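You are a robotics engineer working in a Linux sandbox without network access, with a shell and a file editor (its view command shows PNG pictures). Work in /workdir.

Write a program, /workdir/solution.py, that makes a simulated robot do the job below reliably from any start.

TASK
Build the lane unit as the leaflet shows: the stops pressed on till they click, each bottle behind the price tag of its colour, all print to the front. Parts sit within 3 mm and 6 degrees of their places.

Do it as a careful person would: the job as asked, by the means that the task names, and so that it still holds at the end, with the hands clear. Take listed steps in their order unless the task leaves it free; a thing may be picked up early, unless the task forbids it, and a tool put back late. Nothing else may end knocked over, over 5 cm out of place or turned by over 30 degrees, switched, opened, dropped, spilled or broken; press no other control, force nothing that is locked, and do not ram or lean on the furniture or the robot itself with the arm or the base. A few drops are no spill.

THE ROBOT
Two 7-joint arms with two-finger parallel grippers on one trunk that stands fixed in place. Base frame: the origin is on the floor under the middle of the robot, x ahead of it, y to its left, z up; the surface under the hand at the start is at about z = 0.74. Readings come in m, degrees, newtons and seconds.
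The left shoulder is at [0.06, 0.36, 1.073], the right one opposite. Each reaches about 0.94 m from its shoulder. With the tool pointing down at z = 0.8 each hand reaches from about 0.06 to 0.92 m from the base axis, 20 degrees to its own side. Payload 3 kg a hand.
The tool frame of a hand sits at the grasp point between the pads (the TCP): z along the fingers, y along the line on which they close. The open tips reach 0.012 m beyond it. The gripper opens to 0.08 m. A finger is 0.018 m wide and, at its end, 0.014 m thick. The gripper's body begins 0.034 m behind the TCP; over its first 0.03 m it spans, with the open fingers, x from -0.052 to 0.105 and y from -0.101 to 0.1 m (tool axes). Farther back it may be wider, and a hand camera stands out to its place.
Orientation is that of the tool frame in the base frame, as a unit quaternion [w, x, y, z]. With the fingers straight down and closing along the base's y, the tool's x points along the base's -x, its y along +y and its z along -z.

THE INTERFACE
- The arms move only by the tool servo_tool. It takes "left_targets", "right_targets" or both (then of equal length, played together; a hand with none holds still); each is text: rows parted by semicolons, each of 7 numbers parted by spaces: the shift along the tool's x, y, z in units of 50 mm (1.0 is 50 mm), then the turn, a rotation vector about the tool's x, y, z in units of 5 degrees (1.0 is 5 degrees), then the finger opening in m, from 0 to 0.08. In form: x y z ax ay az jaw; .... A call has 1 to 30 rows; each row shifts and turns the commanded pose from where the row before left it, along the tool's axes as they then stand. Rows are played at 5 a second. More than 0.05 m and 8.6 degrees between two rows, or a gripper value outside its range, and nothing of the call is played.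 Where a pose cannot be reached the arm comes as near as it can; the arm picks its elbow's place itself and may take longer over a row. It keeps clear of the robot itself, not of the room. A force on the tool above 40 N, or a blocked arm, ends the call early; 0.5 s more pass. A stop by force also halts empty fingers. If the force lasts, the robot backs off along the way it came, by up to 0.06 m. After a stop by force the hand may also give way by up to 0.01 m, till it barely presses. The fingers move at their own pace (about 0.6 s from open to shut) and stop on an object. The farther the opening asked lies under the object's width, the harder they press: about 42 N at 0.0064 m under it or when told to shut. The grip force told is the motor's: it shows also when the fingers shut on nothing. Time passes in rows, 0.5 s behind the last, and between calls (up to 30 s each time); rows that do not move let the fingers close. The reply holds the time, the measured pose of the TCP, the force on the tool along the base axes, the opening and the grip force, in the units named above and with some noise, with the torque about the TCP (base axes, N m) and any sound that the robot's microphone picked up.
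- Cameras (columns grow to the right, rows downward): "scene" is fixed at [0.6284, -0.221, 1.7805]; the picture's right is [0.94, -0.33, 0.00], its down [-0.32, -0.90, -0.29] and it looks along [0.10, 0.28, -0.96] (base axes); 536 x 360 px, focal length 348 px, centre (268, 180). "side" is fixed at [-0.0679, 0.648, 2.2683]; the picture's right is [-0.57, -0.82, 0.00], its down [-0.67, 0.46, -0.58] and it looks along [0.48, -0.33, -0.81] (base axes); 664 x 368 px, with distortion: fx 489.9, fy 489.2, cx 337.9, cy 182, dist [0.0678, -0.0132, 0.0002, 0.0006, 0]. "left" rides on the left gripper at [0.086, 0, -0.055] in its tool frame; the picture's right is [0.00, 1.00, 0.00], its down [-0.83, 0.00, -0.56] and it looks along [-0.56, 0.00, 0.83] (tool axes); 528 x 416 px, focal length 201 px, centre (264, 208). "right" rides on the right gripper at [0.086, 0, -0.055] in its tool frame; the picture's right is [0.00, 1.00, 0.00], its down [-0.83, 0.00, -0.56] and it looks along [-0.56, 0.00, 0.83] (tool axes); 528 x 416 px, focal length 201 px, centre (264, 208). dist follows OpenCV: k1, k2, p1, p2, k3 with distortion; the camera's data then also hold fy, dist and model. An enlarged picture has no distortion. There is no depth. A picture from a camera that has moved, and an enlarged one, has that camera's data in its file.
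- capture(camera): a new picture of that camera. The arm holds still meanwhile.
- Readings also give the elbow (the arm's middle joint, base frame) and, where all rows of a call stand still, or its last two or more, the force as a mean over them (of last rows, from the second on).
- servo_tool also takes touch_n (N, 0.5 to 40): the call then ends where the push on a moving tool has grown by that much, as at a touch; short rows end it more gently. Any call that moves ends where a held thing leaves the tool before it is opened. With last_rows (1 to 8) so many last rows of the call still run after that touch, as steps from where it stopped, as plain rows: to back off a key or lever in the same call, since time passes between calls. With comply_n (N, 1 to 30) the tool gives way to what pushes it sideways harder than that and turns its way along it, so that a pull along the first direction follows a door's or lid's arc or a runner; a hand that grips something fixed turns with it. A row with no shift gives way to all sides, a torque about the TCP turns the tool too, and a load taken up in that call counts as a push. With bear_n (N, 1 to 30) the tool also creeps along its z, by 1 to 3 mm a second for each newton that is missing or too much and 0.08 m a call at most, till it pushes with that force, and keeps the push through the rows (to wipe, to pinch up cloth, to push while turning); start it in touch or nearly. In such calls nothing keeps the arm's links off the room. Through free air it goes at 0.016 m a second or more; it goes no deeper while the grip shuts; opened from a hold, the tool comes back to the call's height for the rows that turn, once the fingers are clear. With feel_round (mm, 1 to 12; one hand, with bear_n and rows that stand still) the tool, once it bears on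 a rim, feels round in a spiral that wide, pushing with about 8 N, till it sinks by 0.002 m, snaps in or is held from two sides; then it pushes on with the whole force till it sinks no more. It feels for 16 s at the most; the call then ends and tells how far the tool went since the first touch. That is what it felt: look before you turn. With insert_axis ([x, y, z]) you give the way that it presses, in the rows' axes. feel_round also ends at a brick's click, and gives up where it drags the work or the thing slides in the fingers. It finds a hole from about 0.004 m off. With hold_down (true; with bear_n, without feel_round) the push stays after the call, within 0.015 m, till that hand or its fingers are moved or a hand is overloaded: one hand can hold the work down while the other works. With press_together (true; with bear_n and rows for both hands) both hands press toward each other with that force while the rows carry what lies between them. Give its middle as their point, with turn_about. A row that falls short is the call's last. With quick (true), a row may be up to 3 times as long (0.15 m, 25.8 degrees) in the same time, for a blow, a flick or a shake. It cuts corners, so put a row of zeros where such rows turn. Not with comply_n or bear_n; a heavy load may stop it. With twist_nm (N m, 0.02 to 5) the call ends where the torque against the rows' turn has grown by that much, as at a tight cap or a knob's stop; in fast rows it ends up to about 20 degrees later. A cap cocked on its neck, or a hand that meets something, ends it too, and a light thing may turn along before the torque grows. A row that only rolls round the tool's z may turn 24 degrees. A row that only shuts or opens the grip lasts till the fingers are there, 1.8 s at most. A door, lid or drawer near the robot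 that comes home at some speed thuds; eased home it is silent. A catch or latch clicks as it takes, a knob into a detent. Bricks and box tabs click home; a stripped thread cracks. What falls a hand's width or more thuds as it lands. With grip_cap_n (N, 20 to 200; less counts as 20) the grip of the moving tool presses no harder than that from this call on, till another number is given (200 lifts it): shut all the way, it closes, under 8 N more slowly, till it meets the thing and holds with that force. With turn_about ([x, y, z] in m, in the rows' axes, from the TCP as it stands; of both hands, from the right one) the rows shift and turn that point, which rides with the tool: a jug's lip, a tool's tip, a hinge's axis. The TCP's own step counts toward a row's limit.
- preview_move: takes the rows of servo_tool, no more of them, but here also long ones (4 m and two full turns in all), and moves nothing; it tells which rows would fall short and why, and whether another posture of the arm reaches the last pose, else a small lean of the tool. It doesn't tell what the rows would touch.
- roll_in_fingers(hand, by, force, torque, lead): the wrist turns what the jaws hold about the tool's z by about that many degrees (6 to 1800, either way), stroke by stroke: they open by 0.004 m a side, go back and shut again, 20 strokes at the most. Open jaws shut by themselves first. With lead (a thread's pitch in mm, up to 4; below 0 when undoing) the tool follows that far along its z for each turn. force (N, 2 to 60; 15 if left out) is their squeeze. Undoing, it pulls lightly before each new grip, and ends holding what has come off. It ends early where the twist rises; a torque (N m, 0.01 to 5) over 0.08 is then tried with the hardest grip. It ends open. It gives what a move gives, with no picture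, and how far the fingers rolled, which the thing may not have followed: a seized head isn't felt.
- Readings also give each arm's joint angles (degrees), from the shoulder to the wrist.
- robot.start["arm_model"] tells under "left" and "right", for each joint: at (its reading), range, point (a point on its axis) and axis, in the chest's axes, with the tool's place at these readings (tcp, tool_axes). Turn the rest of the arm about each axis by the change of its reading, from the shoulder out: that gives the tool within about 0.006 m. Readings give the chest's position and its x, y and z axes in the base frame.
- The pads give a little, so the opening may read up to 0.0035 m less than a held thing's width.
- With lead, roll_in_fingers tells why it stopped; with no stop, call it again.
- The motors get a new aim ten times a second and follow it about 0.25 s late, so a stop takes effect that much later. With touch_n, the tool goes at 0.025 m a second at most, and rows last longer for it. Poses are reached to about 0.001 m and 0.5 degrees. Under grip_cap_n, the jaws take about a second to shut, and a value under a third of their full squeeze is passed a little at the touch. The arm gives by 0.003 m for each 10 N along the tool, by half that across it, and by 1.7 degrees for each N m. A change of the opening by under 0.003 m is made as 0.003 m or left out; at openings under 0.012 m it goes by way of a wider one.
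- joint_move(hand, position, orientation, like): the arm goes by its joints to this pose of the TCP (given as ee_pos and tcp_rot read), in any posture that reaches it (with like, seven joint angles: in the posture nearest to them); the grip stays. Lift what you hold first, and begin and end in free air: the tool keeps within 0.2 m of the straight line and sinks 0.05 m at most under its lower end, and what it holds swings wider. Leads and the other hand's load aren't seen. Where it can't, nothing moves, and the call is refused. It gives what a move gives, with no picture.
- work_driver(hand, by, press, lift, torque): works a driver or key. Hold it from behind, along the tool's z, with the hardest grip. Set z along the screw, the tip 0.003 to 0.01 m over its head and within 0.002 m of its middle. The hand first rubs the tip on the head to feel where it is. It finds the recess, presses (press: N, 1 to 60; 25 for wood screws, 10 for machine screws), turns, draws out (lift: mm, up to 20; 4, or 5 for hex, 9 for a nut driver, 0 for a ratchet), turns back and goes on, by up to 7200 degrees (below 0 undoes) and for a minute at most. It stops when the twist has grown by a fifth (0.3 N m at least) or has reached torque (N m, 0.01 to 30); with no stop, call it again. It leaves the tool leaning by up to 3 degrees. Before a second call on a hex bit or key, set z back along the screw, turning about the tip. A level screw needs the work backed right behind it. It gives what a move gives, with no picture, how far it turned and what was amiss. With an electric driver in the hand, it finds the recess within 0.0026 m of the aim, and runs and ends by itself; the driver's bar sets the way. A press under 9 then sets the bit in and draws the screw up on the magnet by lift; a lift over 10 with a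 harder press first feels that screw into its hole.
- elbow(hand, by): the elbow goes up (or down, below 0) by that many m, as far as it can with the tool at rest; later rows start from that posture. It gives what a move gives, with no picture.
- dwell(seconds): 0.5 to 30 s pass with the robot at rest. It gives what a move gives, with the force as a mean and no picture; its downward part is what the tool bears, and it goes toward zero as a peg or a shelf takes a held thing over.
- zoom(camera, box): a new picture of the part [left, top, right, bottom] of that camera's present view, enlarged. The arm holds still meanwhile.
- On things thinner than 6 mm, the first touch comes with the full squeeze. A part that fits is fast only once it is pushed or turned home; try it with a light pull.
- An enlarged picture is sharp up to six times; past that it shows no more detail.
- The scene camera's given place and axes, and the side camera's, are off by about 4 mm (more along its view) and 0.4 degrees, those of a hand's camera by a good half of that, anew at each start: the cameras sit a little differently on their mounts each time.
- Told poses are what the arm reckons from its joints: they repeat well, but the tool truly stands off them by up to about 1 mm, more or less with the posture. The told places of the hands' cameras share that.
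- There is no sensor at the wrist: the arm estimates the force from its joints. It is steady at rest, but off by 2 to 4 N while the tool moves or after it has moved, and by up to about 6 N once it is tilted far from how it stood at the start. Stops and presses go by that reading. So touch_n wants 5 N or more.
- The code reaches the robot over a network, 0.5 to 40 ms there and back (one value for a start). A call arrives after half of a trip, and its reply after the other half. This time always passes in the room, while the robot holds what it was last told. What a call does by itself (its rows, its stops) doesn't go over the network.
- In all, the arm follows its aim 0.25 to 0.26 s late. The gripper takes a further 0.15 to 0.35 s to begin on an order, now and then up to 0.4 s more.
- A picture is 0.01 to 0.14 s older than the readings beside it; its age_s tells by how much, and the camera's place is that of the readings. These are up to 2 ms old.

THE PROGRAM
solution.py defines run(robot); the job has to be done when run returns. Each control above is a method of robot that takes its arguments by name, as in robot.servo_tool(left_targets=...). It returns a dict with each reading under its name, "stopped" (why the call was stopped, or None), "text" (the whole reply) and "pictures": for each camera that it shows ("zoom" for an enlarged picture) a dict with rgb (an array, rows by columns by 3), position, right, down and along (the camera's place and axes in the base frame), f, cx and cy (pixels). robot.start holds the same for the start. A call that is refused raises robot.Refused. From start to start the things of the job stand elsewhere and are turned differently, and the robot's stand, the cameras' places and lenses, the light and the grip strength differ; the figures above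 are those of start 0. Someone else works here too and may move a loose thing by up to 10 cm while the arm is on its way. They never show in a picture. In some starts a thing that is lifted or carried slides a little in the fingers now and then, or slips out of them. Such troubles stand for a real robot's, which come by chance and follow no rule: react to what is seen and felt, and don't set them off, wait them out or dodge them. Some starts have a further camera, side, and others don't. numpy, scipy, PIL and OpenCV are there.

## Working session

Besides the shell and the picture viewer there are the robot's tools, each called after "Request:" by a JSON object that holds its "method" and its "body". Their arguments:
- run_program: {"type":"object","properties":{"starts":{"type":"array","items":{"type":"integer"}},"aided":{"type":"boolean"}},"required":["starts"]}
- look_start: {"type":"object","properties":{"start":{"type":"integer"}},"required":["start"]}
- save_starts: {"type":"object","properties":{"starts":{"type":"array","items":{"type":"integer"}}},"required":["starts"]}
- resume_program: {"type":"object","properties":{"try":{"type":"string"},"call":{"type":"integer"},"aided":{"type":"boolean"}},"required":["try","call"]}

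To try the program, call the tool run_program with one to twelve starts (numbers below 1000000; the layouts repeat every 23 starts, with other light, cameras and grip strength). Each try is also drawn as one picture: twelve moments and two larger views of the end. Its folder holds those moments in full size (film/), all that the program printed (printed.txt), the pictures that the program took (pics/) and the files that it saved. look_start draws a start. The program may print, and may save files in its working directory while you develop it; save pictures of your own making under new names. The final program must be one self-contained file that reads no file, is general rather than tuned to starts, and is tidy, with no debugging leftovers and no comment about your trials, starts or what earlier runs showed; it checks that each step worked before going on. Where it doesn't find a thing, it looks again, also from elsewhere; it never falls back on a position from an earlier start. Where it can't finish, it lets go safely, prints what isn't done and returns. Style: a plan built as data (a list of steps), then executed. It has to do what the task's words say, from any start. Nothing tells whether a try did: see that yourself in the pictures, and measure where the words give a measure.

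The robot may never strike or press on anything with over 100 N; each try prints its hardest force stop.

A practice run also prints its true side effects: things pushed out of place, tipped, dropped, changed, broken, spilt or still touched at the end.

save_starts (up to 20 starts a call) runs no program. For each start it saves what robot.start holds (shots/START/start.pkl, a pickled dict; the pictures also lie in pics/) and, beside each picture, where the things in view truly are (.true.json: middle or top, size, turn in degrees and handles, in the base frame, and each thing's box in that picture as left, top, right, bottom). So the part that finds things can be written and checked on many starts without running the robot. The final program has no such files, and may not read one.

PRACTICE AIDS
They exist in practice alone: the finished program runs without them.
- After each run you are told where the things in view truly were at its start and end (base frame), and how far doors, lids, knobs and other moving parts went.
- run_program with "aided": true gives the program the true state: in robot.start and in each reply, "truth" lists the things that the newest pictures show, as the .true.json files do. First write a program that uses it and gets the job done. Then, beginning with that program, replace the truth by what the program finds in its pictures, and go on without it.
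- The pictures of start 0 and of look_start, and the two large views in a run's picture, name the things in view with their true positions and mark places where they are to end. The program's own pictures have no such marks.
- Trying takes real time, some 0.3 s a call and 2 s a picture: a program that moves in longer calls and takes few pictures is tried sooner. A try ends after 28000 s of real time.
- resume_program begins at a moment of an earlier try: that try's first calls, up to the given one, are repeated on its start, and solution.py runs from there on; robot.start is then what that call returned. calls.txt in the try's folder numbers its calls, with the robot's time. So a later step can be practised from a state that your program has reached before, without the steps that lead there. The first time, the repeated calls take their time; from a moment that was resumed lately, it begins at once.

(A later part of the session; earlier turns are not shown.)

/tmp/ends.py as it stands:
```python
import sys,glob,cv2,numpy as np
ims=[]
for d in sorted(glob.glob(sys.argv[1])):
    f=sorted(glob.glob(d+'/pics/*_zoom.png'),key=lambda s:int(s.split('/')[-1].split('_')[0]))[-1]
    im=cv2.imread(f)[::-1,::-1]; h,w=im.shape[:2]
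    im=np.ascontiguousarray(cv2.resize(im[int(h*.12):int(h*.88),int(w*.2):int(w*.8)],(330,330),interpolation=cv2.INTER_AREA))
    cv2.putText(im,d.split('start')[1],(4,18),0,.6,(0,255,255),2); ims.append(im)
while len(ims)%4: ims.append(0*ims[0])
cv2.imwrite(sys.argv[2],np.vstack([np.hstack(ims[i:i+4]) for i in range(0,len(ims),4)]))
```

Request:
{"method": "run_program", "body": {"starts": [219,220,221,222,223,224,225,226,227,228,229,230]}}

```text
start 219: the program ran to its end; ended at 854 s after 622 calls; force stops 0; side effects: none; picture: runs/047_start219/film.png
truly, at the start (base frame, m): lane divider middle [0.665, 0.337, 0.77], turned -90.0 degrees; lane divider middle [0.665, 0.292, 0.77], turned -90.0 degrees; lane divider middle [0.665, 0.247, 0.77], turned -90.0 degrees; lane divider middle [0.665, 0.202, 0.77], turned -90.0 degrees; front fence middle [0.802, 0.28, 0.764], turned -90.0 degrees; back board middle [0.868, 0.28, 0.821], turned -90.0 degrees; price tag middle [0.745, -0.36, 0.763], turned -90.0 degrees; small shampoo bottle middle [0.843, -0.3, 0.791], turned -97.0 degrees; price tag middle [0.745, -0.21, 0.763], turned -90.0 degrees; small conditioner bottle middle [0.93, -0.38, 0.791], turned -120.0 degrees; price tag middle [0.745, -0.285, 0.763], turned -90.0 degrees; small conditioner bottle middle [0.859, -0.187, 0.791], turned 82.0 degrees; lane stop middle [0.667, -0.178, 0.77], turned -57.0 degrees; lane stop middle [0.65, -0.251, 0.77], turned -84.0 degrees; lane stop middle [0.64, -0.345, 0.755], turned -146.0 degrees; lane unit base middle [0.765, 0.0, 0.755], turned -90.0 degrees
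truly, at the end (base frame, m): lane divider middle [0.778, 0.084, 0.778], turned -90.0 degrees; lane divider middle [0.778, -0.084, 0.778], turned -90.0 degrees; lane divider middle [0.778, 0.028, 0.778], turned -90.0 degrees; lane divider middle [0.778, -0.028, 0.778], turned -90.0 degrees; front fence middle [0.724, 0.0, 0.772], turned -90.0 degrees; back board middle [0.832, 0.0, 0.829], turned -90.0 degrees; price tag middle [0.698, 0.056, 0.771], turned -90.0 degrees; small shampoo bottle middle [0.744, 0.057, 0.805], turned -90.0 degrees; price tag middle [0.698, 0.0, 0.771], turned -90.0 degrees; small conditioner bottle middle [0.743, 0.0, 0.805], turned -92.0 degrees; price tag middle [0.698, -0.056, 0.771], turned -90.0 degrees; small conditioner bottle middle [0.744, -0.057, 0.805], turned -91.0 degrees; lane stop middle [0.774, 0.0, 0.784], turned -90.0 degrees; lane stop middle [0.774, -0.056, 0.784], turned -91.0 degrees; lane stop middle [0.774, 0.056, 0.784], turned -90.0 degrees
left stop: the part slipped out of the fingers
The lane unit is built.

start 220: the program ran to its end; ended at 893 s after 631 calls; force stops 0; side effects: none; picture: runs/047_start220/film.png
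truly, at the start (base frame, m): lane divider middle [0.665, 0.387, 0.77], turned -90.0 degrees; lane divider middle [0.665, 0.342, 0.77], turned -90.0 degrees; lane divider middle [0.665, 0.297, 0.77], turned -90.0 degrees; lane divider middle [0.665, 0.252, 0.77], turned -90.0 degrees; front fence middle [0.802, 0.33, 0.764], turned -90.0 degrees; back board middle [0.868, 0.33, 0.821], turned -90.0 degrees; price tag middle [0.745, -0.31, 0.763], turned -90.0 degrees; small shampoo bottle middle [0.935, -0.203, 0.791], turned -65.0 degrees; price tag middle [0.745, -0.16, 0.763], turned -90.0 degrees; small conditioner bottle middle [0.808, -0.306, 0.791], turned -132.0 degrees; price tag middle [0.745, -0.235, 0.763], turned -90.0 degrees; small conditioner bottle middle [0.832, -0.106, 0.791], turned -115.0 degrees; lane stop middle [0.603, -0.083, 0.755], turned -43.0 degrees; lane stop middle [0.629, -0.211, 0.77], turned -100.0 degrees; lane stop middle [0.634, -0.313, 0.755], turned -170.0 degrees; lane unit base middle [0.765, 0.05, 0.755], turned -90.0 degrees
truly, at the end (base frame, m): lane divider middle [0.778, 0.077, 0.778], turned -90.0 degrees; lane divider middle [0.778, 0.133, 0.778], turned -90.0 degrees; lane divider middle [0.778, -0.034, 0.778], turned -90.0 degrees; lane divider middle [0.778, 0.021, 0.778], turned -90.0 degrees; front fence middle [0.724, 0.05, 0.772], turned -90.0 degrees; back board middle [0.832, 0.049, 0.829], turned -90.0 degrees; price tag middle [0.698, 0.105, 0.771], turned -90.0 degrees; small shampoo bottle middle [0.743, 0.105, 0.805], turned -90.0 degrees; price tag middle [0.698, 0.049, 0.771], turned -90.0 degrees; small conditioner bottle middle [0.745, 0.049, 0.805], turned -90.0 degrees; price tag middle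 [0.698, -0.006, 0.771], turned -90.0 degrees; small conditioner bottle middle [0.744, -0.007, 0.805], turned -91.0 degrees; lane stop middle [0.774, 0.05, 0.784], turned -90.0 degrees; lane stop middle [0.774, -0.006, 0.784], turned -89.0 degrees; lane stop middle [0.774, 0.106, 0.784], turned -90.0 degrees
left stop: the part slipped out of the fingers
left stop: the part slipped out of the fingers
The lane unit is built.

start 221: the program ran to its end; ended at 784 s after 620 calls; force stops 0; side effects: none; picture: runs/047_start221/film.png
truly, at the start (base frame, m): lane divider middle [0.665, 0.387, 0.77], turned -90.0 degrees; lane divider middle [0.665, 0.342, 0.77], turned -90.0 degrees; lane divider middle [0.665, 0.297, 0.77], turned -90.0 degrees; lane divider middle [0.665, 0.252, 0.77], turned -90.0 degrees; front fence middle [0.802, 0.33, 0.764], turned -90.0 degrees; back board middle [0.868, 0.33, 0.821], turned -90.0 degrees; price tag middle [0.745, -0.31, 0.763], turned -90.0 degrees; small shampoo bottle middle [0.941, -0.152, 0.791], turned 48.0 degrees; price tag middle [0.745, -0.16, 0.763], turned -90.0 degrees; small conditioner bottle middle [0.844, -0.234, 0.791], turned -118.0 degrees; price tag middle [0.745, -0.235, 0.763], turned -90.0 degrees; small conditioner bottle middle [0.793, -0.211, 0.791], turned -87.0 degrees; lane stop middle [0.592, -0.116, 0.77], turned -52.0 degrees; lane stop middle [0.69, -0.128, 0.77], turned -88.0 degrees; lane stop middle [0.599, -0.237, 0.77], turned -91.0 degrees; lane unit base middle [0.765, 0.05, 0.755], turned -90.0 degrees
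truly, at the end (base frame, m): lane divider middle [0.778, 0.078, 0.778], turned -90.0 degrees; lane divider middle [0.778, 0.134, 0.778], turned -90.0 degrees; lane divider middle [0.778, -0.034, 0.778], turned -90.0 degrees; lane divider middle [0.778, 0.022, 0.778], turned -90.0 degrees; front fence middle [0.724, 0.05, 0.772], turned -90.0 degrees; back board middle [0.832, 0.05, 0.829], turned -90.0 degrees; price tag middle [0.698, 0.105, 0.771], turned -90.0 degrees; small shampoo bottle middle [0.745, 0.107, 0.805], turned -90.0 degrees; price tag middle [0.698, 0.05, 0.771], turned -90.0 degrees; small conditioner bottle middle [0.744, 0.049, 0.805], turned -91.0 degrees; price tag middle [0.698, -0.006, 0.771], turned -90.0 degrees; small conditioner bottle middle [0.745, -0.007, 0.805], turned -91.0 degrees; lane stop middle [0.774, -0.006, 0.784], turned -91.0 degrees; lane stop middle [0.774, 0.106, 0.784], turned -90.0 degrees; lane stop middle [0.774, 0.05, 0.784], turned -90.0 degrees
The lane unit is built.

start 222: the program ran to its end; ended at 1006 s after 709 calls; force stops 0; side effects: none; picture: runs/047_start222/film.png
truly, at the start (base frame, m): lane divider middle [0.665, 0.337, 0.77], turned -90.0 degrees; lane divider middle [0.665, 0.292, 0.77], turned -90.0 degrees; lane divider middle [0.665, 0.247, 0.77], turned -90.0 degrees; lane divider middle [0.665, 0.202, 0.77], turned -90.0 degrees; front fence middle [0.802, 0.28, 0.764], turned -90.0 degrees; back board middle [0.868, 0.28, 0.821], turned -90.0 degrees; price tag middle [0.745, -0.36, 0.763], turned -90.0 degrees; small shampoo bottle middle [0.931, -0.266, 0.791], turned -69.0 degrees; price tag middle [0.745, -0.21, 0.763], turned -90.0 degrees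; small conditioner bottle middle [0.955, -0.354, 0.791], turned -52.0 degrees; price tag middle [0.745, -0.285, 0.763], turned -90.0 degrees; small conditioner bottle middle [0.814, -0.226, 0.791], turned -85.0 degrees; lane stop middle [0.616, -0.161, 0.77], turned -94.0 degrees; lane stop middle [0.679, -0.225, 0.77], turned -63.0 degrees; lane stop middle [0.598, -0.241, 0.755], turned -148.0 degrees; lane unit base middle [0.765, 0.0, 0.755], turned -90.0 degrees
truly, at the end (base frame, m): lane divider middle [0.778, 0.083, 0.778], turned -90.0 degrees; lane divider middle [0.778, -0.084, 0.778], turned -90.0 degrees; lane divider middle [0.778, 0.028, 0.778], turned -90.0 degrees; lane divider middle [0.778, -0.028, 0.778], turned -90.0 degrees; front fence middle [0.724, -0.001, 0.772], turned -90.0 degrees; back board middle [0.832, 0.0, 0.829], turned -90.0 degrees; price tag middle [0.698, 0.056, 0.771], turned -90.0 degrees; small shampoo bottle middle [0.744, 0.055, 0.805], turned -90.0 degrees; price tag middle [0.698, 0.0, 0.771], turned -90.0 degrees; small conditioner bottle middle [0.744, -0.001, 0.805], turned -90.0 degrees; price tag middle [0.698, -0.056, 0.771], turned -90.0 degrees; small conditioner bottle middle [0.745, -0.057, 0.805], turned -91.0 degrees; lane stop middle [0.774, 0.0, 0.784], turned -90.0 degrees; lane stop middle [0.774, -0.056, 0.784], turned -91.0 degrees; lane stop middle [0.774, 0.056, 0.784], turned -90.0 degrees
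right divider: the part slipped out of the fingers
right divider: the part slipped out of the fingers
yellow tag: the part slipped out of the fingers
The lane unit is built.

start 223: the program ran to its end; ended at 955 s after 752 calls; force stops 0; side effects: none; picture: runs/047_start223/film.png
truly, at the start (base frame, m): lane divider middle [0.665, 0.387, 0.77], turned -90.0 degrees; lane divider middle [0.665, 0.342, 0.77], turned -90.0 degrees; lane divider middle [0.665, 0.297, 0.77], turned -90.0 degrees; lane divider middle [0.665, 0.252, 0.77], turned -90.0 degrees; front fence middle [0.802, 0.33, 0.764], turned -90.0 degrees; back board middle [0.868, 0.33, 0.821], turned -90.0 degrees; price tag middle [0.745, -0.31, 0.763], turned -90.0 degrees; small shampoo bottle middle [0.84, -0.219, 0.791], turned -110.0 degrees; price tag middle [0.745, -0.16, 0.763], turned -90.0 degrees; small conditioner bottle middle [0.865, -0.286, 0.791], turned -114.0 degrees; price tag middle [0.745, -0.235, 0.763], turned -90.0 degrees; small conditioner bottle middle [0.83, -0.093, 0.791], turned -82.0 degrees; lane stop middle [0.651, -0.12, 0.755], turned -69.0 degrees; lane stop middle [0.608, -0.19, 0.77], turned -93.0 degrees; lane stop middle [0.646, -0.337, 0.755], turned 118.0 degrees; lane unit base middle [0.765, 0.05, 0.755], turned -90.0 degrees
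truly, at the end (base frame, m): lane divider middle [0.78, 0.08, 0.778], turned -88.0 degrees; lane divider middle [0.778, 0.136, 0.778], turned -89.0 degrees; lane divider middle [0.782, -0.032, 0.778], turned -89.0 degrees; lane divider middle [0.781, 0.024, 0.778], turned -89.0 degrees; front fence middle [0.726, 0.051, 0.772], turned -89.0 degrees; back board middle [0.834, 0.053, 0.829], turned -89.0 degrees; price tag middle [0.699, 0.106, 0.771], turned -88.0 degrees; small shampoo bottle middle [0.745, 0.105, 0.805], turned -89.0 degrees; price tag middle [0.7, 0.05, 0.771], turned -88.0 degrees; small conditioner bottle middle [0.748, 0.051, 0.805], turned -90.0 degrees; price tag middle [0.702, -0.006, 0.771], turned -89.0 degrees; small conditioner bottle middle [0.748, -0.005, 0.805], turned -89.0 degrees; lane stop middle [0.774, 0.108, 0.784], turned -88.0 degrees; lane stop middle [0.777, -0.004, 0.784], turned -89.0 degrees; lane stop middle [0.776, 0.052, 0.784], turned -89.0 degrees
back board: the part does not sit in its place
The lane unit is built.

start 224: the program ran to its end; ended at 874 s after 647 calls; force stops 0; side effects: none; picture: runs/047_start224/film.png
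truly, at the start (base frame, m): lane divider middle [0.665, 0.437, 0.77], turned -90.0 degrees; lane divider middle [0.665, 0.392, 0.77], turned -90.0 degrees; lane divider middle [0.665, 0.347, 0.77], turned -90.0 degrees; lane divider middle [0.665, 0.302, 0.77], turned -90.0 degrees; front fence middle [0.802, 0.38, 0.764], turned -90.0 degrees; back board middle [0.868, 0.38, 0.821], turned -90.0 degrees; price tag middle [0.745, -0.26, 0.763], turned -90.0 degrees; small shampoo bottle middle [0.923, -0.149, 0.791], turned -60.0 degrees; price tag middle [0.745, -0.11, 0.763], turned -90.0 degrees; small conditioner bottle middle [0.848, -0.307, 0.791], turned -78.0 degrees; price tag middle [0.745, -0.185, 0.763], turned -90.0 degrees; small conditioner bottle middle [0.816, -0.134, 0.791], turned 18.0 degrees; lane stop middle [0.587, 0.008, 0.77], turned -107.0 degrees; lane stop middle [0.679, -0.07, 0.77], turned -126.0 degrees; lane stop middle [0.619, -0.206, 0.77], turned -91.0 degrees; lane unit base middle [0.765, 0.1, 0.755], turned -90.0 degrees
truly, at the end (base frame, m): lane divider middle [0.778, 0.015, 0.778], turned -90.0 degrees; lane divider middle [0.777, 0.127, 0.778], turned -89.0 degrees; lane divider middle [0.777, 0.184, 0.778], turned -90.0 degrees; lane divider middle [0.777, 0.072, 0.778], turned -90.0 degrees; front fence middle [0.723, 0.099, 0.772], turned -90.0 degrees; back board middle [0.831, 0.099, 0.829], turned -90.0 degrees; price tag middle [0.697, 0.154, 0.771], turned -90.0 degrees; small shampoo bottle middle [0.742, 0.154, 0.805], turned -89.0 degrees; price tag middle [0.697, 0.099, 0.771], turned -90.0 degrees; small conditioner bottle middle [0.743, 0.1, 0.805], turned -90.0 degrees; price tag middle [0.697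, 0.043, 0.771], turned -90.0 degrees; small conditioner bottle middle [0.745, 0.044, 0.805], turned -92.0 degrees; lane stop middle [0.772, 0.155, 0.784], turned -89.0 degrees; lane stop middle [0.773, 0.043, 0.784], turned -89.0 degrees; lane stop middle [0.772, 0.099, 0.784], turned -89.0 degrees
back board: the part does not sit in its place
The lane unit is built.

start 225: the program ran to its end; ended at 856 s after 607 calls; force stops 0; side effects: none; picture: runs/047_start225/film.png
truly, at the start (base frame, m): lane divider middle [0.665, 0.437, 0.77], turned -90.0 degrees; lane divider middle [0.665, 0.392, 0.77], turned -90.0 degrees; lane divider middle [0.665, 0.347, 0.77], turned -90.0 degrees; lane divider middle [0.665, 0.302, 0.77], turned -90.0 degrees; front fence middle [0.802, 0.38, 0.764], turned -90.0 degrees; back board middle [0.868, 0.38, 0.821], turned -90.0 degrees; price tag middle [0.745, -0.26, 0.763], turned -90.0 degrees; small shampoo bottle middle [0.812, -0.171, 0.791], turned -80.0 degrees; price tag middle [0.745, -0.11, 0.763], turned -90.0 degrees; small conditioner bottle middle [0.838, -0.291, 0.791], turned 5.0 degrees; price tag middle [0.745, -0.185, 0.763], turned -90.0 degrees; small conditioner bottle middle [0.828, -0.081, 0.791], turned -95.0 degrees; lane stop middle [0.684, -0.06, 0.77], turned -78.0 degrees; lane stop middle [0.694, -0.197, 0.77], turned -93.0 degrees; lane stop middle [0.616, -0.264, 0.755], turned -70.0 degrees; lane unit base middle [0.765, 0.1, 0.755], turned -90.0 degrees
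truly, at the end (base frame, m): lane divider middle [0.774, 0.014, 0.778], turned -91.0 degrees; lane divider middle [0.776, 0.126, 0.778], turned -91.0 degrees; lane divider middle [0.777, 0.182, 0.778], turned -91.0 degrees; lane divider middle [0.775, 0.07, 0.778], turned -91.0 degrees; front fence middle [0.722, 0.099, 0.772], turned -91.0 degrees; back board middle [0.83, 0.097, 0.829], turned -91.0 degrees; price tag middle [0.697, 0.155, 0.771], turned -91.0 degrees; small shampoo bottle middle [0.743, 0.155, 0.805], turned -91.0 degrees; price tag middle [0.696, 0.1, 0.771], turned -91.0 degrees; small conditioner bottle middle [0.742, 0.099, 0.805], turned -89.0 degrees; price tag middle [0.695, 0.043, 0.771], turned -91.0 degrees; small conditioner bottle middle [0.741, 0.042, 0.805], turned -92.0 degrees; lane stop middle [0.772, 0.154, 0.784], turned -90.0 degrees; lane stop middle [0.77, 0.042, 0.784], turned -91.0 degrees; lane stop middle [0.771, 0.098, 0.784], turned -91.0 degrees
The lane unit is built.

start 226: the program ran to its end; ended at 804 s after 601 calls; force stops 0; side effects: none; picture: runs/047_start226/film.png
truly, at the start (base frame, m): lane divider middle [0.665, 0.437, 0.77], turned -90.0 degrees; lane divider middle [0.665, 0.392, 0.77], turned -90.0 degrees; lane divider middle [0.665, 0.347, 0.77], turned -90.0 degrees; lane divider middle [0.665, 0.302, 0.77], turned -90.0 degrees; front fence middle [0.802, 0.38, 0.764], turned -90.0 degrees; back board middle [0.868, 0.38, 0.821], turned -90.0 degrees; price tag middle [0.745, -0.26, 0.763], turned -90.0 degrees; small shampoo bottle middle [0.951, -0.171, 0.791], turned -96.0 degrees; price tag middle [0.745, -0.11, 0.763], turned -90.0 degrees; small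 conditioner bottle middle [0.828, -0.304, 0.791], turned -148.0 degrees; price tag middle [0.745, -0.185, 0.763], turned -90.0 degrees; small conditioner bottle middle [0.886, -0.137, 0.791], turned -66.0 degrees; lane stop middle [0.601, -0.009, 0.77], turned -74.0 degrees; lane stop middle [0.663, -0.157, 0.77], turned -104.0 degrees; lane stop middle [0.618, -0.28, 0.755], turned -35.0 degrees; lane unit base middle [0.765, 0.1, 0.755], turned -90.0 degrees
truly, at the end (base frame, m): lane divider middle [0.777, 0.015, 0.778], turned -90.0 degrees; lane divider middle [0.778, 0.128, 0.778], turned -90.0 degrees; lane divider middle [0.779, 0.184, 0.778], turned -90.0 degrees; lane divider middle [0.778, 0.072, 0.778], turned -90.0 degrees; front fence middle [0.724, 0.099, 0.772], turned -90.0 degrees; back board middle [0.832, 0.1, 0.829], turned -90.0 degrees; price tag middle [0.698, 0.156, 0.771], turned -90.0 degrees; small shampoo bottle middle [0.745, 0.157, 0.805], turned -90.0 degrees; price tag middle [0.698, 0.099, 0.771], turned -90.0 degrees; small conditioner bottle middle [0.744, 0.1, 0.805], turned -90.0 degrees; price tag middle [0.698, 0.044, 0.771], turned -90.0 degrees; small conditioner bottle middle [0.743, 0.045, 0.805], turned -91.0 degrees; lane stop middle [0.774, 0.156, 0.784], turned -90.0 degrees; lane stop middle [0.773, 0.044, 0.784], turned -90.0 degrees; lane stop middle [0.774, 0.1, 0.784], turned -90.0 degrees
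The lane unit is built.

start 227: the program ran to its end; ended at 883 s after 627 calls; force stops 0; side effects: none; picture: runs/047_start227/film.png
truly, at the start (base frame, m): lane divider middle [0.665, 0.437, 0.77], turned -90.0 degrees; lane divider middle [0.665, 0.392, 0.77], turned -90.0 degrees; lane divider middle [0.665, 0.347, 0.77], turned -90.0 degrees; lane divider middle [0.665, 0.302, 0.77], turned -90.0 degrees; front fence middle [0.802, 0.38, 0.764], turned -90.0 degrees; back board middle [0.868, 0.38, 0.821], turned -90.0 degrees; price tag middle [0.745, -0.26, 0.763], turned -90.0 degrees; small shampoo bottle middle [0.806, -0.191, 0.791], turned -82.0 degrees; price tag middle [0.745, -0.11, 0.763], turned -90.0 degrees; small conditioner bottle middle [0.849, -0.291, 0.791], turned -48.0 degrees; price tag middle [0.745, -0.185, 0.763], turned -90.0 degrees; small conditioner bottle middle [0.809, -0.111, 0.791], turned -90.0 degrees; lane stop middle [0.616, 0.016, 0.755], turned -124.0 degrees; lane stop middle [0.649, -0.166, 0.77], turned -116.0 degrees; lane stop middle [0.685, -0.309, 0.77], turned -83.0 degrees; lane unit base middle [0.765, 0.1, 0.755], turned -90.0 degrees
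truly, at the end (base frame, m): lane divider middle [0.778, 0.016, 0.778], turned -90.0 degrees; lane divider middle [0.778, 0.128, 0.778], turned -90.0 degrees; lane divider middle [0.778, 0.183, 0.778], turned -90.0 degrees; lane divider middle [0.778, 0.071, 0.778], turned -90.0 degrees; front fence middle [0.724, 0.099, 0.772], turned -90.0 degrees; back board middle [0.832, 0.1, 0.829], turned -90.0 degrees; price tag middle [0.698, 0.155, 0.771], turned -90.0 degrees; small shampoo bottle middle [0.745, 0.155, 0.805], turned -90.0 degrees; price tag middle [0.698, 0.1, 0.771], turned -90.0 degrees; small conditioner bottle middle [0.743, 0.1, 0.805], turned -90.0 degrees; price tag middle [0.698, 0.044, 0.771], turned -90.0 degrees; small conditioner bottle middle [0.744, 0.044, 0.805], turned -91.0 degrees; lane stop middle [0.773, 0.155, 0.784], turned -89.0 degrees; lane stop middle [0.773, 0.044, 0.784], turned -90.0 degrees; lane stop middle [0.773, 0.1, 0.784], turned -90.0 degrees
green tag: the part does not sit in its place
yellow bottle: the part slipped out of the fingers
The lane unit is built.

start 228: the program ran to its end; ended at 789 s after 599 calls; force stops 0; side effects: none; picture: runs/047_start228/film.png
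truly, at the start (base frame, m): lane divider middle [0.665, 0.388, 0.77], turned -90.0 degrees; lane divider middle [0.665, 0.343, 0.77], turned -90.0 degrees; lane divider middle [0.665, 0.297, 0.77], turned -90.0 degrees; lane divider middle [0.665, 0.252, 0.77], turned -90.0 degrees; front fence middle [0.802, 0.33, 0.764], turned -90.0 degrees; back board middle [0.868, 0.33, 0.821], turned -90.0 degrees; price tag middle [0.745, -0.31, 0.763], turned -90.0 degrees; small shampoo bottle middle [0.844, -0.248, 0.791], turned -79.0 degrees; price tag middle [0.745, -0.16, 0.763], turned -90.0 degrees; small conditioner bottle middle [0.906, -0.261, 0.791], turned 161.0 degrees; price tag middle [0.745, -0.235, 0.763], turned -90.0 degrees; small conditioner bottle middle [0.824, -0.145, 0.791], turned 70.0 degrees; lane stop middle [0.658, -0.171, 0.77], turned -61.0 degrees; lane stop middle [0.675, -0.242, 0.77], turned -133.0 degrees; lane stop middle [0.606, -0.236, 0.77], turned -50.0 degrees; lane unit base middle [0.765, 0.05, 0.755], turned -90.0 degrees
truly, at the end (base frame, m): lane divider middle [0.779, 0.079, 0.778], turned -91.0 degrees; lane divider middle [0.78, 0.135, 0.778], turned -91.0 degrees; lane divider middle [0.778, -0.033, 0.778], turned -90.0 degrees; lane divider middle [0.779, 0.022, 0.778], turned -91.0 degrees; front fence middle [0.725, 0.051, 0.772], turned -91.0 degrees; back board middle [0.831, 0.05, 0.829], turned -91.0 degrees; price tag middle [0.7, 0.107, 0.771], turned -91.0 degrees; small shampoo bottle middle [0.747, 0.107, 0.805], turned -91.0 degrees; price tag middle [0.699, 0.051, 0.771], turned -91.0 degrees; small conditioner bottle middle [0.745, 0.051, 0.805], turned -91.0 degrees; price tag middle [0.699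, -0.005, 0.771], turned -91.0 degrees; small conditioner bottle middle [0.744, -0.006, 0.805], turned -93.0 degrees; lane stop middle [0.775, 0.107, 0.784], turned -90.0 degrees; lane stop middle [0.775, 0.051, 0.784], turned -91.0 degrees; lane stop middle [0.774, -0.005, 0.784], turned -91.0 degrees
back board: the part does not sit in its place
The lane unit is built.

start 229: the program ran to its end; ended at 667 s after 497 calls; force stops 0; side effects: none; picture: runs/047_start229/film.png
truly, at the start (base frame, m): lane divider middle [0.665, 0.387, 0.77], turned -90.0 degrees; lane divider middle [0.665, 0.342, 0.77], turned -90.0 degrees; lane divider middle [0.665, 0.297, 0.77], turned -90.0 degrees; lane divider middle [0.665, 0.252, 0.77], turned -90.0 degrees; front fence middle [0.802, 0.33, 0.764], turned -90.0 degrees; back board middle [0.868, 0.33, 0.821], turned -90.0 degrees; price tag middle [0.745, -0.31, 0.763], turned -90.0 degrees; small shampoo bottle middle [0.81, -0.232, 0.791], turned -32.0 degrees; price tag middle [0.745, -0.16, 0.763], turned -90.0 degrees; small conditioner bottle middle [0.817, -0.312, 0.791], turned -86.0 degrees; price tag middle [0.745, -0.235, 0.763], turned -90.0 degrees; small conditioner bottle middle [0.797, -0.125, 0.791], turned -52.0 degrees; lane stop middle [0.636, -0.126, 0.77], turned -80.0 degrees; lane stop middle [0.624, -0.208, 0.77], turned -119.0 degrees; lane stop middle [0.677, -0.27, 0.77], turned -73.0 degrees; lane unit base middle [0.765, 0.05, 0.755], turned -90.0 degrees
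truly, at the end (base frame, m): lane divider middle [0.778, 0.078, 0.778], turned -90.0 degrees; lane divider middle [0.778, 0.134, 0.778], turned -90.0 degrees; lane divider middle [0.778, -0.034, 0.778], turned -90.0 degrees; lane divider middle [0.778, 0.022, 0.778], turned -90.0 degrees; front fence middle [0.724, 0.05, 0.772], turned -90.0 degrees; back board middle [0.832, 0.05, 0.829], turned -90.0 degrees; price tag middle [0.698, 0.106, 0.771], turned -90.0 degrees; small shampoo bottle middle [0.744, 0.106, 0.805], turned -91.0 degrees; price tag middle [0.698, 0.05, 0.771], turned -90.0 degrees; small conditioner bottle middle [0.744, 0.049, 0.805], turned -90.0 degrees; price tag middle [0.698, -0.006, 0.771], turned -90.0 degrees; small conditioner bottle middle [0.744, -0.005, 0.805], turned -90.0 degrees; lane stop middle [0.774, 0.106, 0.784], turned -89.0 degrees; lane stop middle [0.774, 0.05, 0.784], turned -91.0 degrees; lane stop middle [0.774, -0.006, 0.784], turned -90.0 degrees
The lane unit is built.

start 230: the program ran to its end; ended at 848 s after 642 calls; force stops 0; side effects: none; picture: runs/047_start230/film.png
truly, at the start (base frame, m): lane divider middle [0.665, 0.437, 0.77], turned -90.0 degrees; lane divider middle [0.665, 0.392, 0.77], turned -90.0 degrees; lane divider middle [0.665, 0.347, 0.77], turned -90.0 degrees; lane divider middle [0.665, 0.302, 0.77], turned -90.0 degrees; front fence middle [0.802, 0.38, 0.764], turned -90.0 degrees; back board middle [0.868, 0.38, 0.821], turned -90.0 degrees; price tag middle [0.745, -0.26, 0.763], turned -90.0 degrees; small shampoo bottle middle [0.838, -0.194, 0.791], turned -56.0 degrees; price tag middle [0.745, -0.11, 0.763], turned -90.0 degrees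; small conditioner bottle middle [0.943, -0.192, 0.791], turned -132.0 degrees; price tag middle [0.745, -0.185, 0.763], turned -90.0 degrees; small conditioner bottle middle [0.819, -0.08, 0.791], turned -99.0 degrees; lane stop middle [0.644, -0.044, 0.77], turned -66.0 degrees; lane stop middle [0.682, -0.169, 0.77], turned -70.0 degrees; lane stop middle [0.632, -0.292, 0.77], turned -66.0 degrees; lane unit base middle [0.765, 0.1, 0.755], turned -90.0 degrees
truly, at the end (base frame, m): lane divider middle [0.778, 0.016, 0.778], turned -90.0 degrees; lane divider middle [0.777, 0.128, 0.778], turned -89.0 degrees; lane divider middle [0.777, 0.184, 0.778], turned -90.0 degrees; lane divider middle [0.778, 0.072, 0.778], turned -90.0 degrees; front fence middle [0.723, 0.099, 0.772], turned -90.0 degrees; back board middle [0.831, 0.1, 0.829], turned -90.0 degrees; price tag middle [0.697, 0.155, 0.771], turned -90.0 degrees; small shampoo bottle middle [0.743, 0.154, 0.805], turned -91.0 degrees; price tag middle [0.697, 0.099, 0.771], turned -90.0 degrees; small conditioner bottle middle [0.745, 0.099, 0.805], turned -90.0 degrees; price tag middle [0.697, 0.043, 0.771], turned -89.0 degrees; small conditioner bottle middle [0.744, 0.043, 0.805], turned -91.0 degrees; lane stop middle [0.772, 0.156, 0.784], turned -89.0 degrees; lane stop middle [0.773, 0.044, 0.784], turned -90.0 degrees; lane stop middle [0.773, 0.1, 0.784], turned -90.0 degrees
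green tag: the part does not sit in its place
The lane unit is built.
```

```bash
cd /workdir && cmp solution.py dev/final_v3.py && echo same; python3 /tmp/ends.py 'runs/047_*' /tmp/ends047.png; ls runs | tail -15; wc -l solution.py
```

```text
same
046_start167
046_start176
046_start178
047_start219
047_start220
047_start221
047_start222
047_start223
047_start224
047_start225
047_start226
047_start227
047_start228
047_start229
047_start230
2171 solution.py
```

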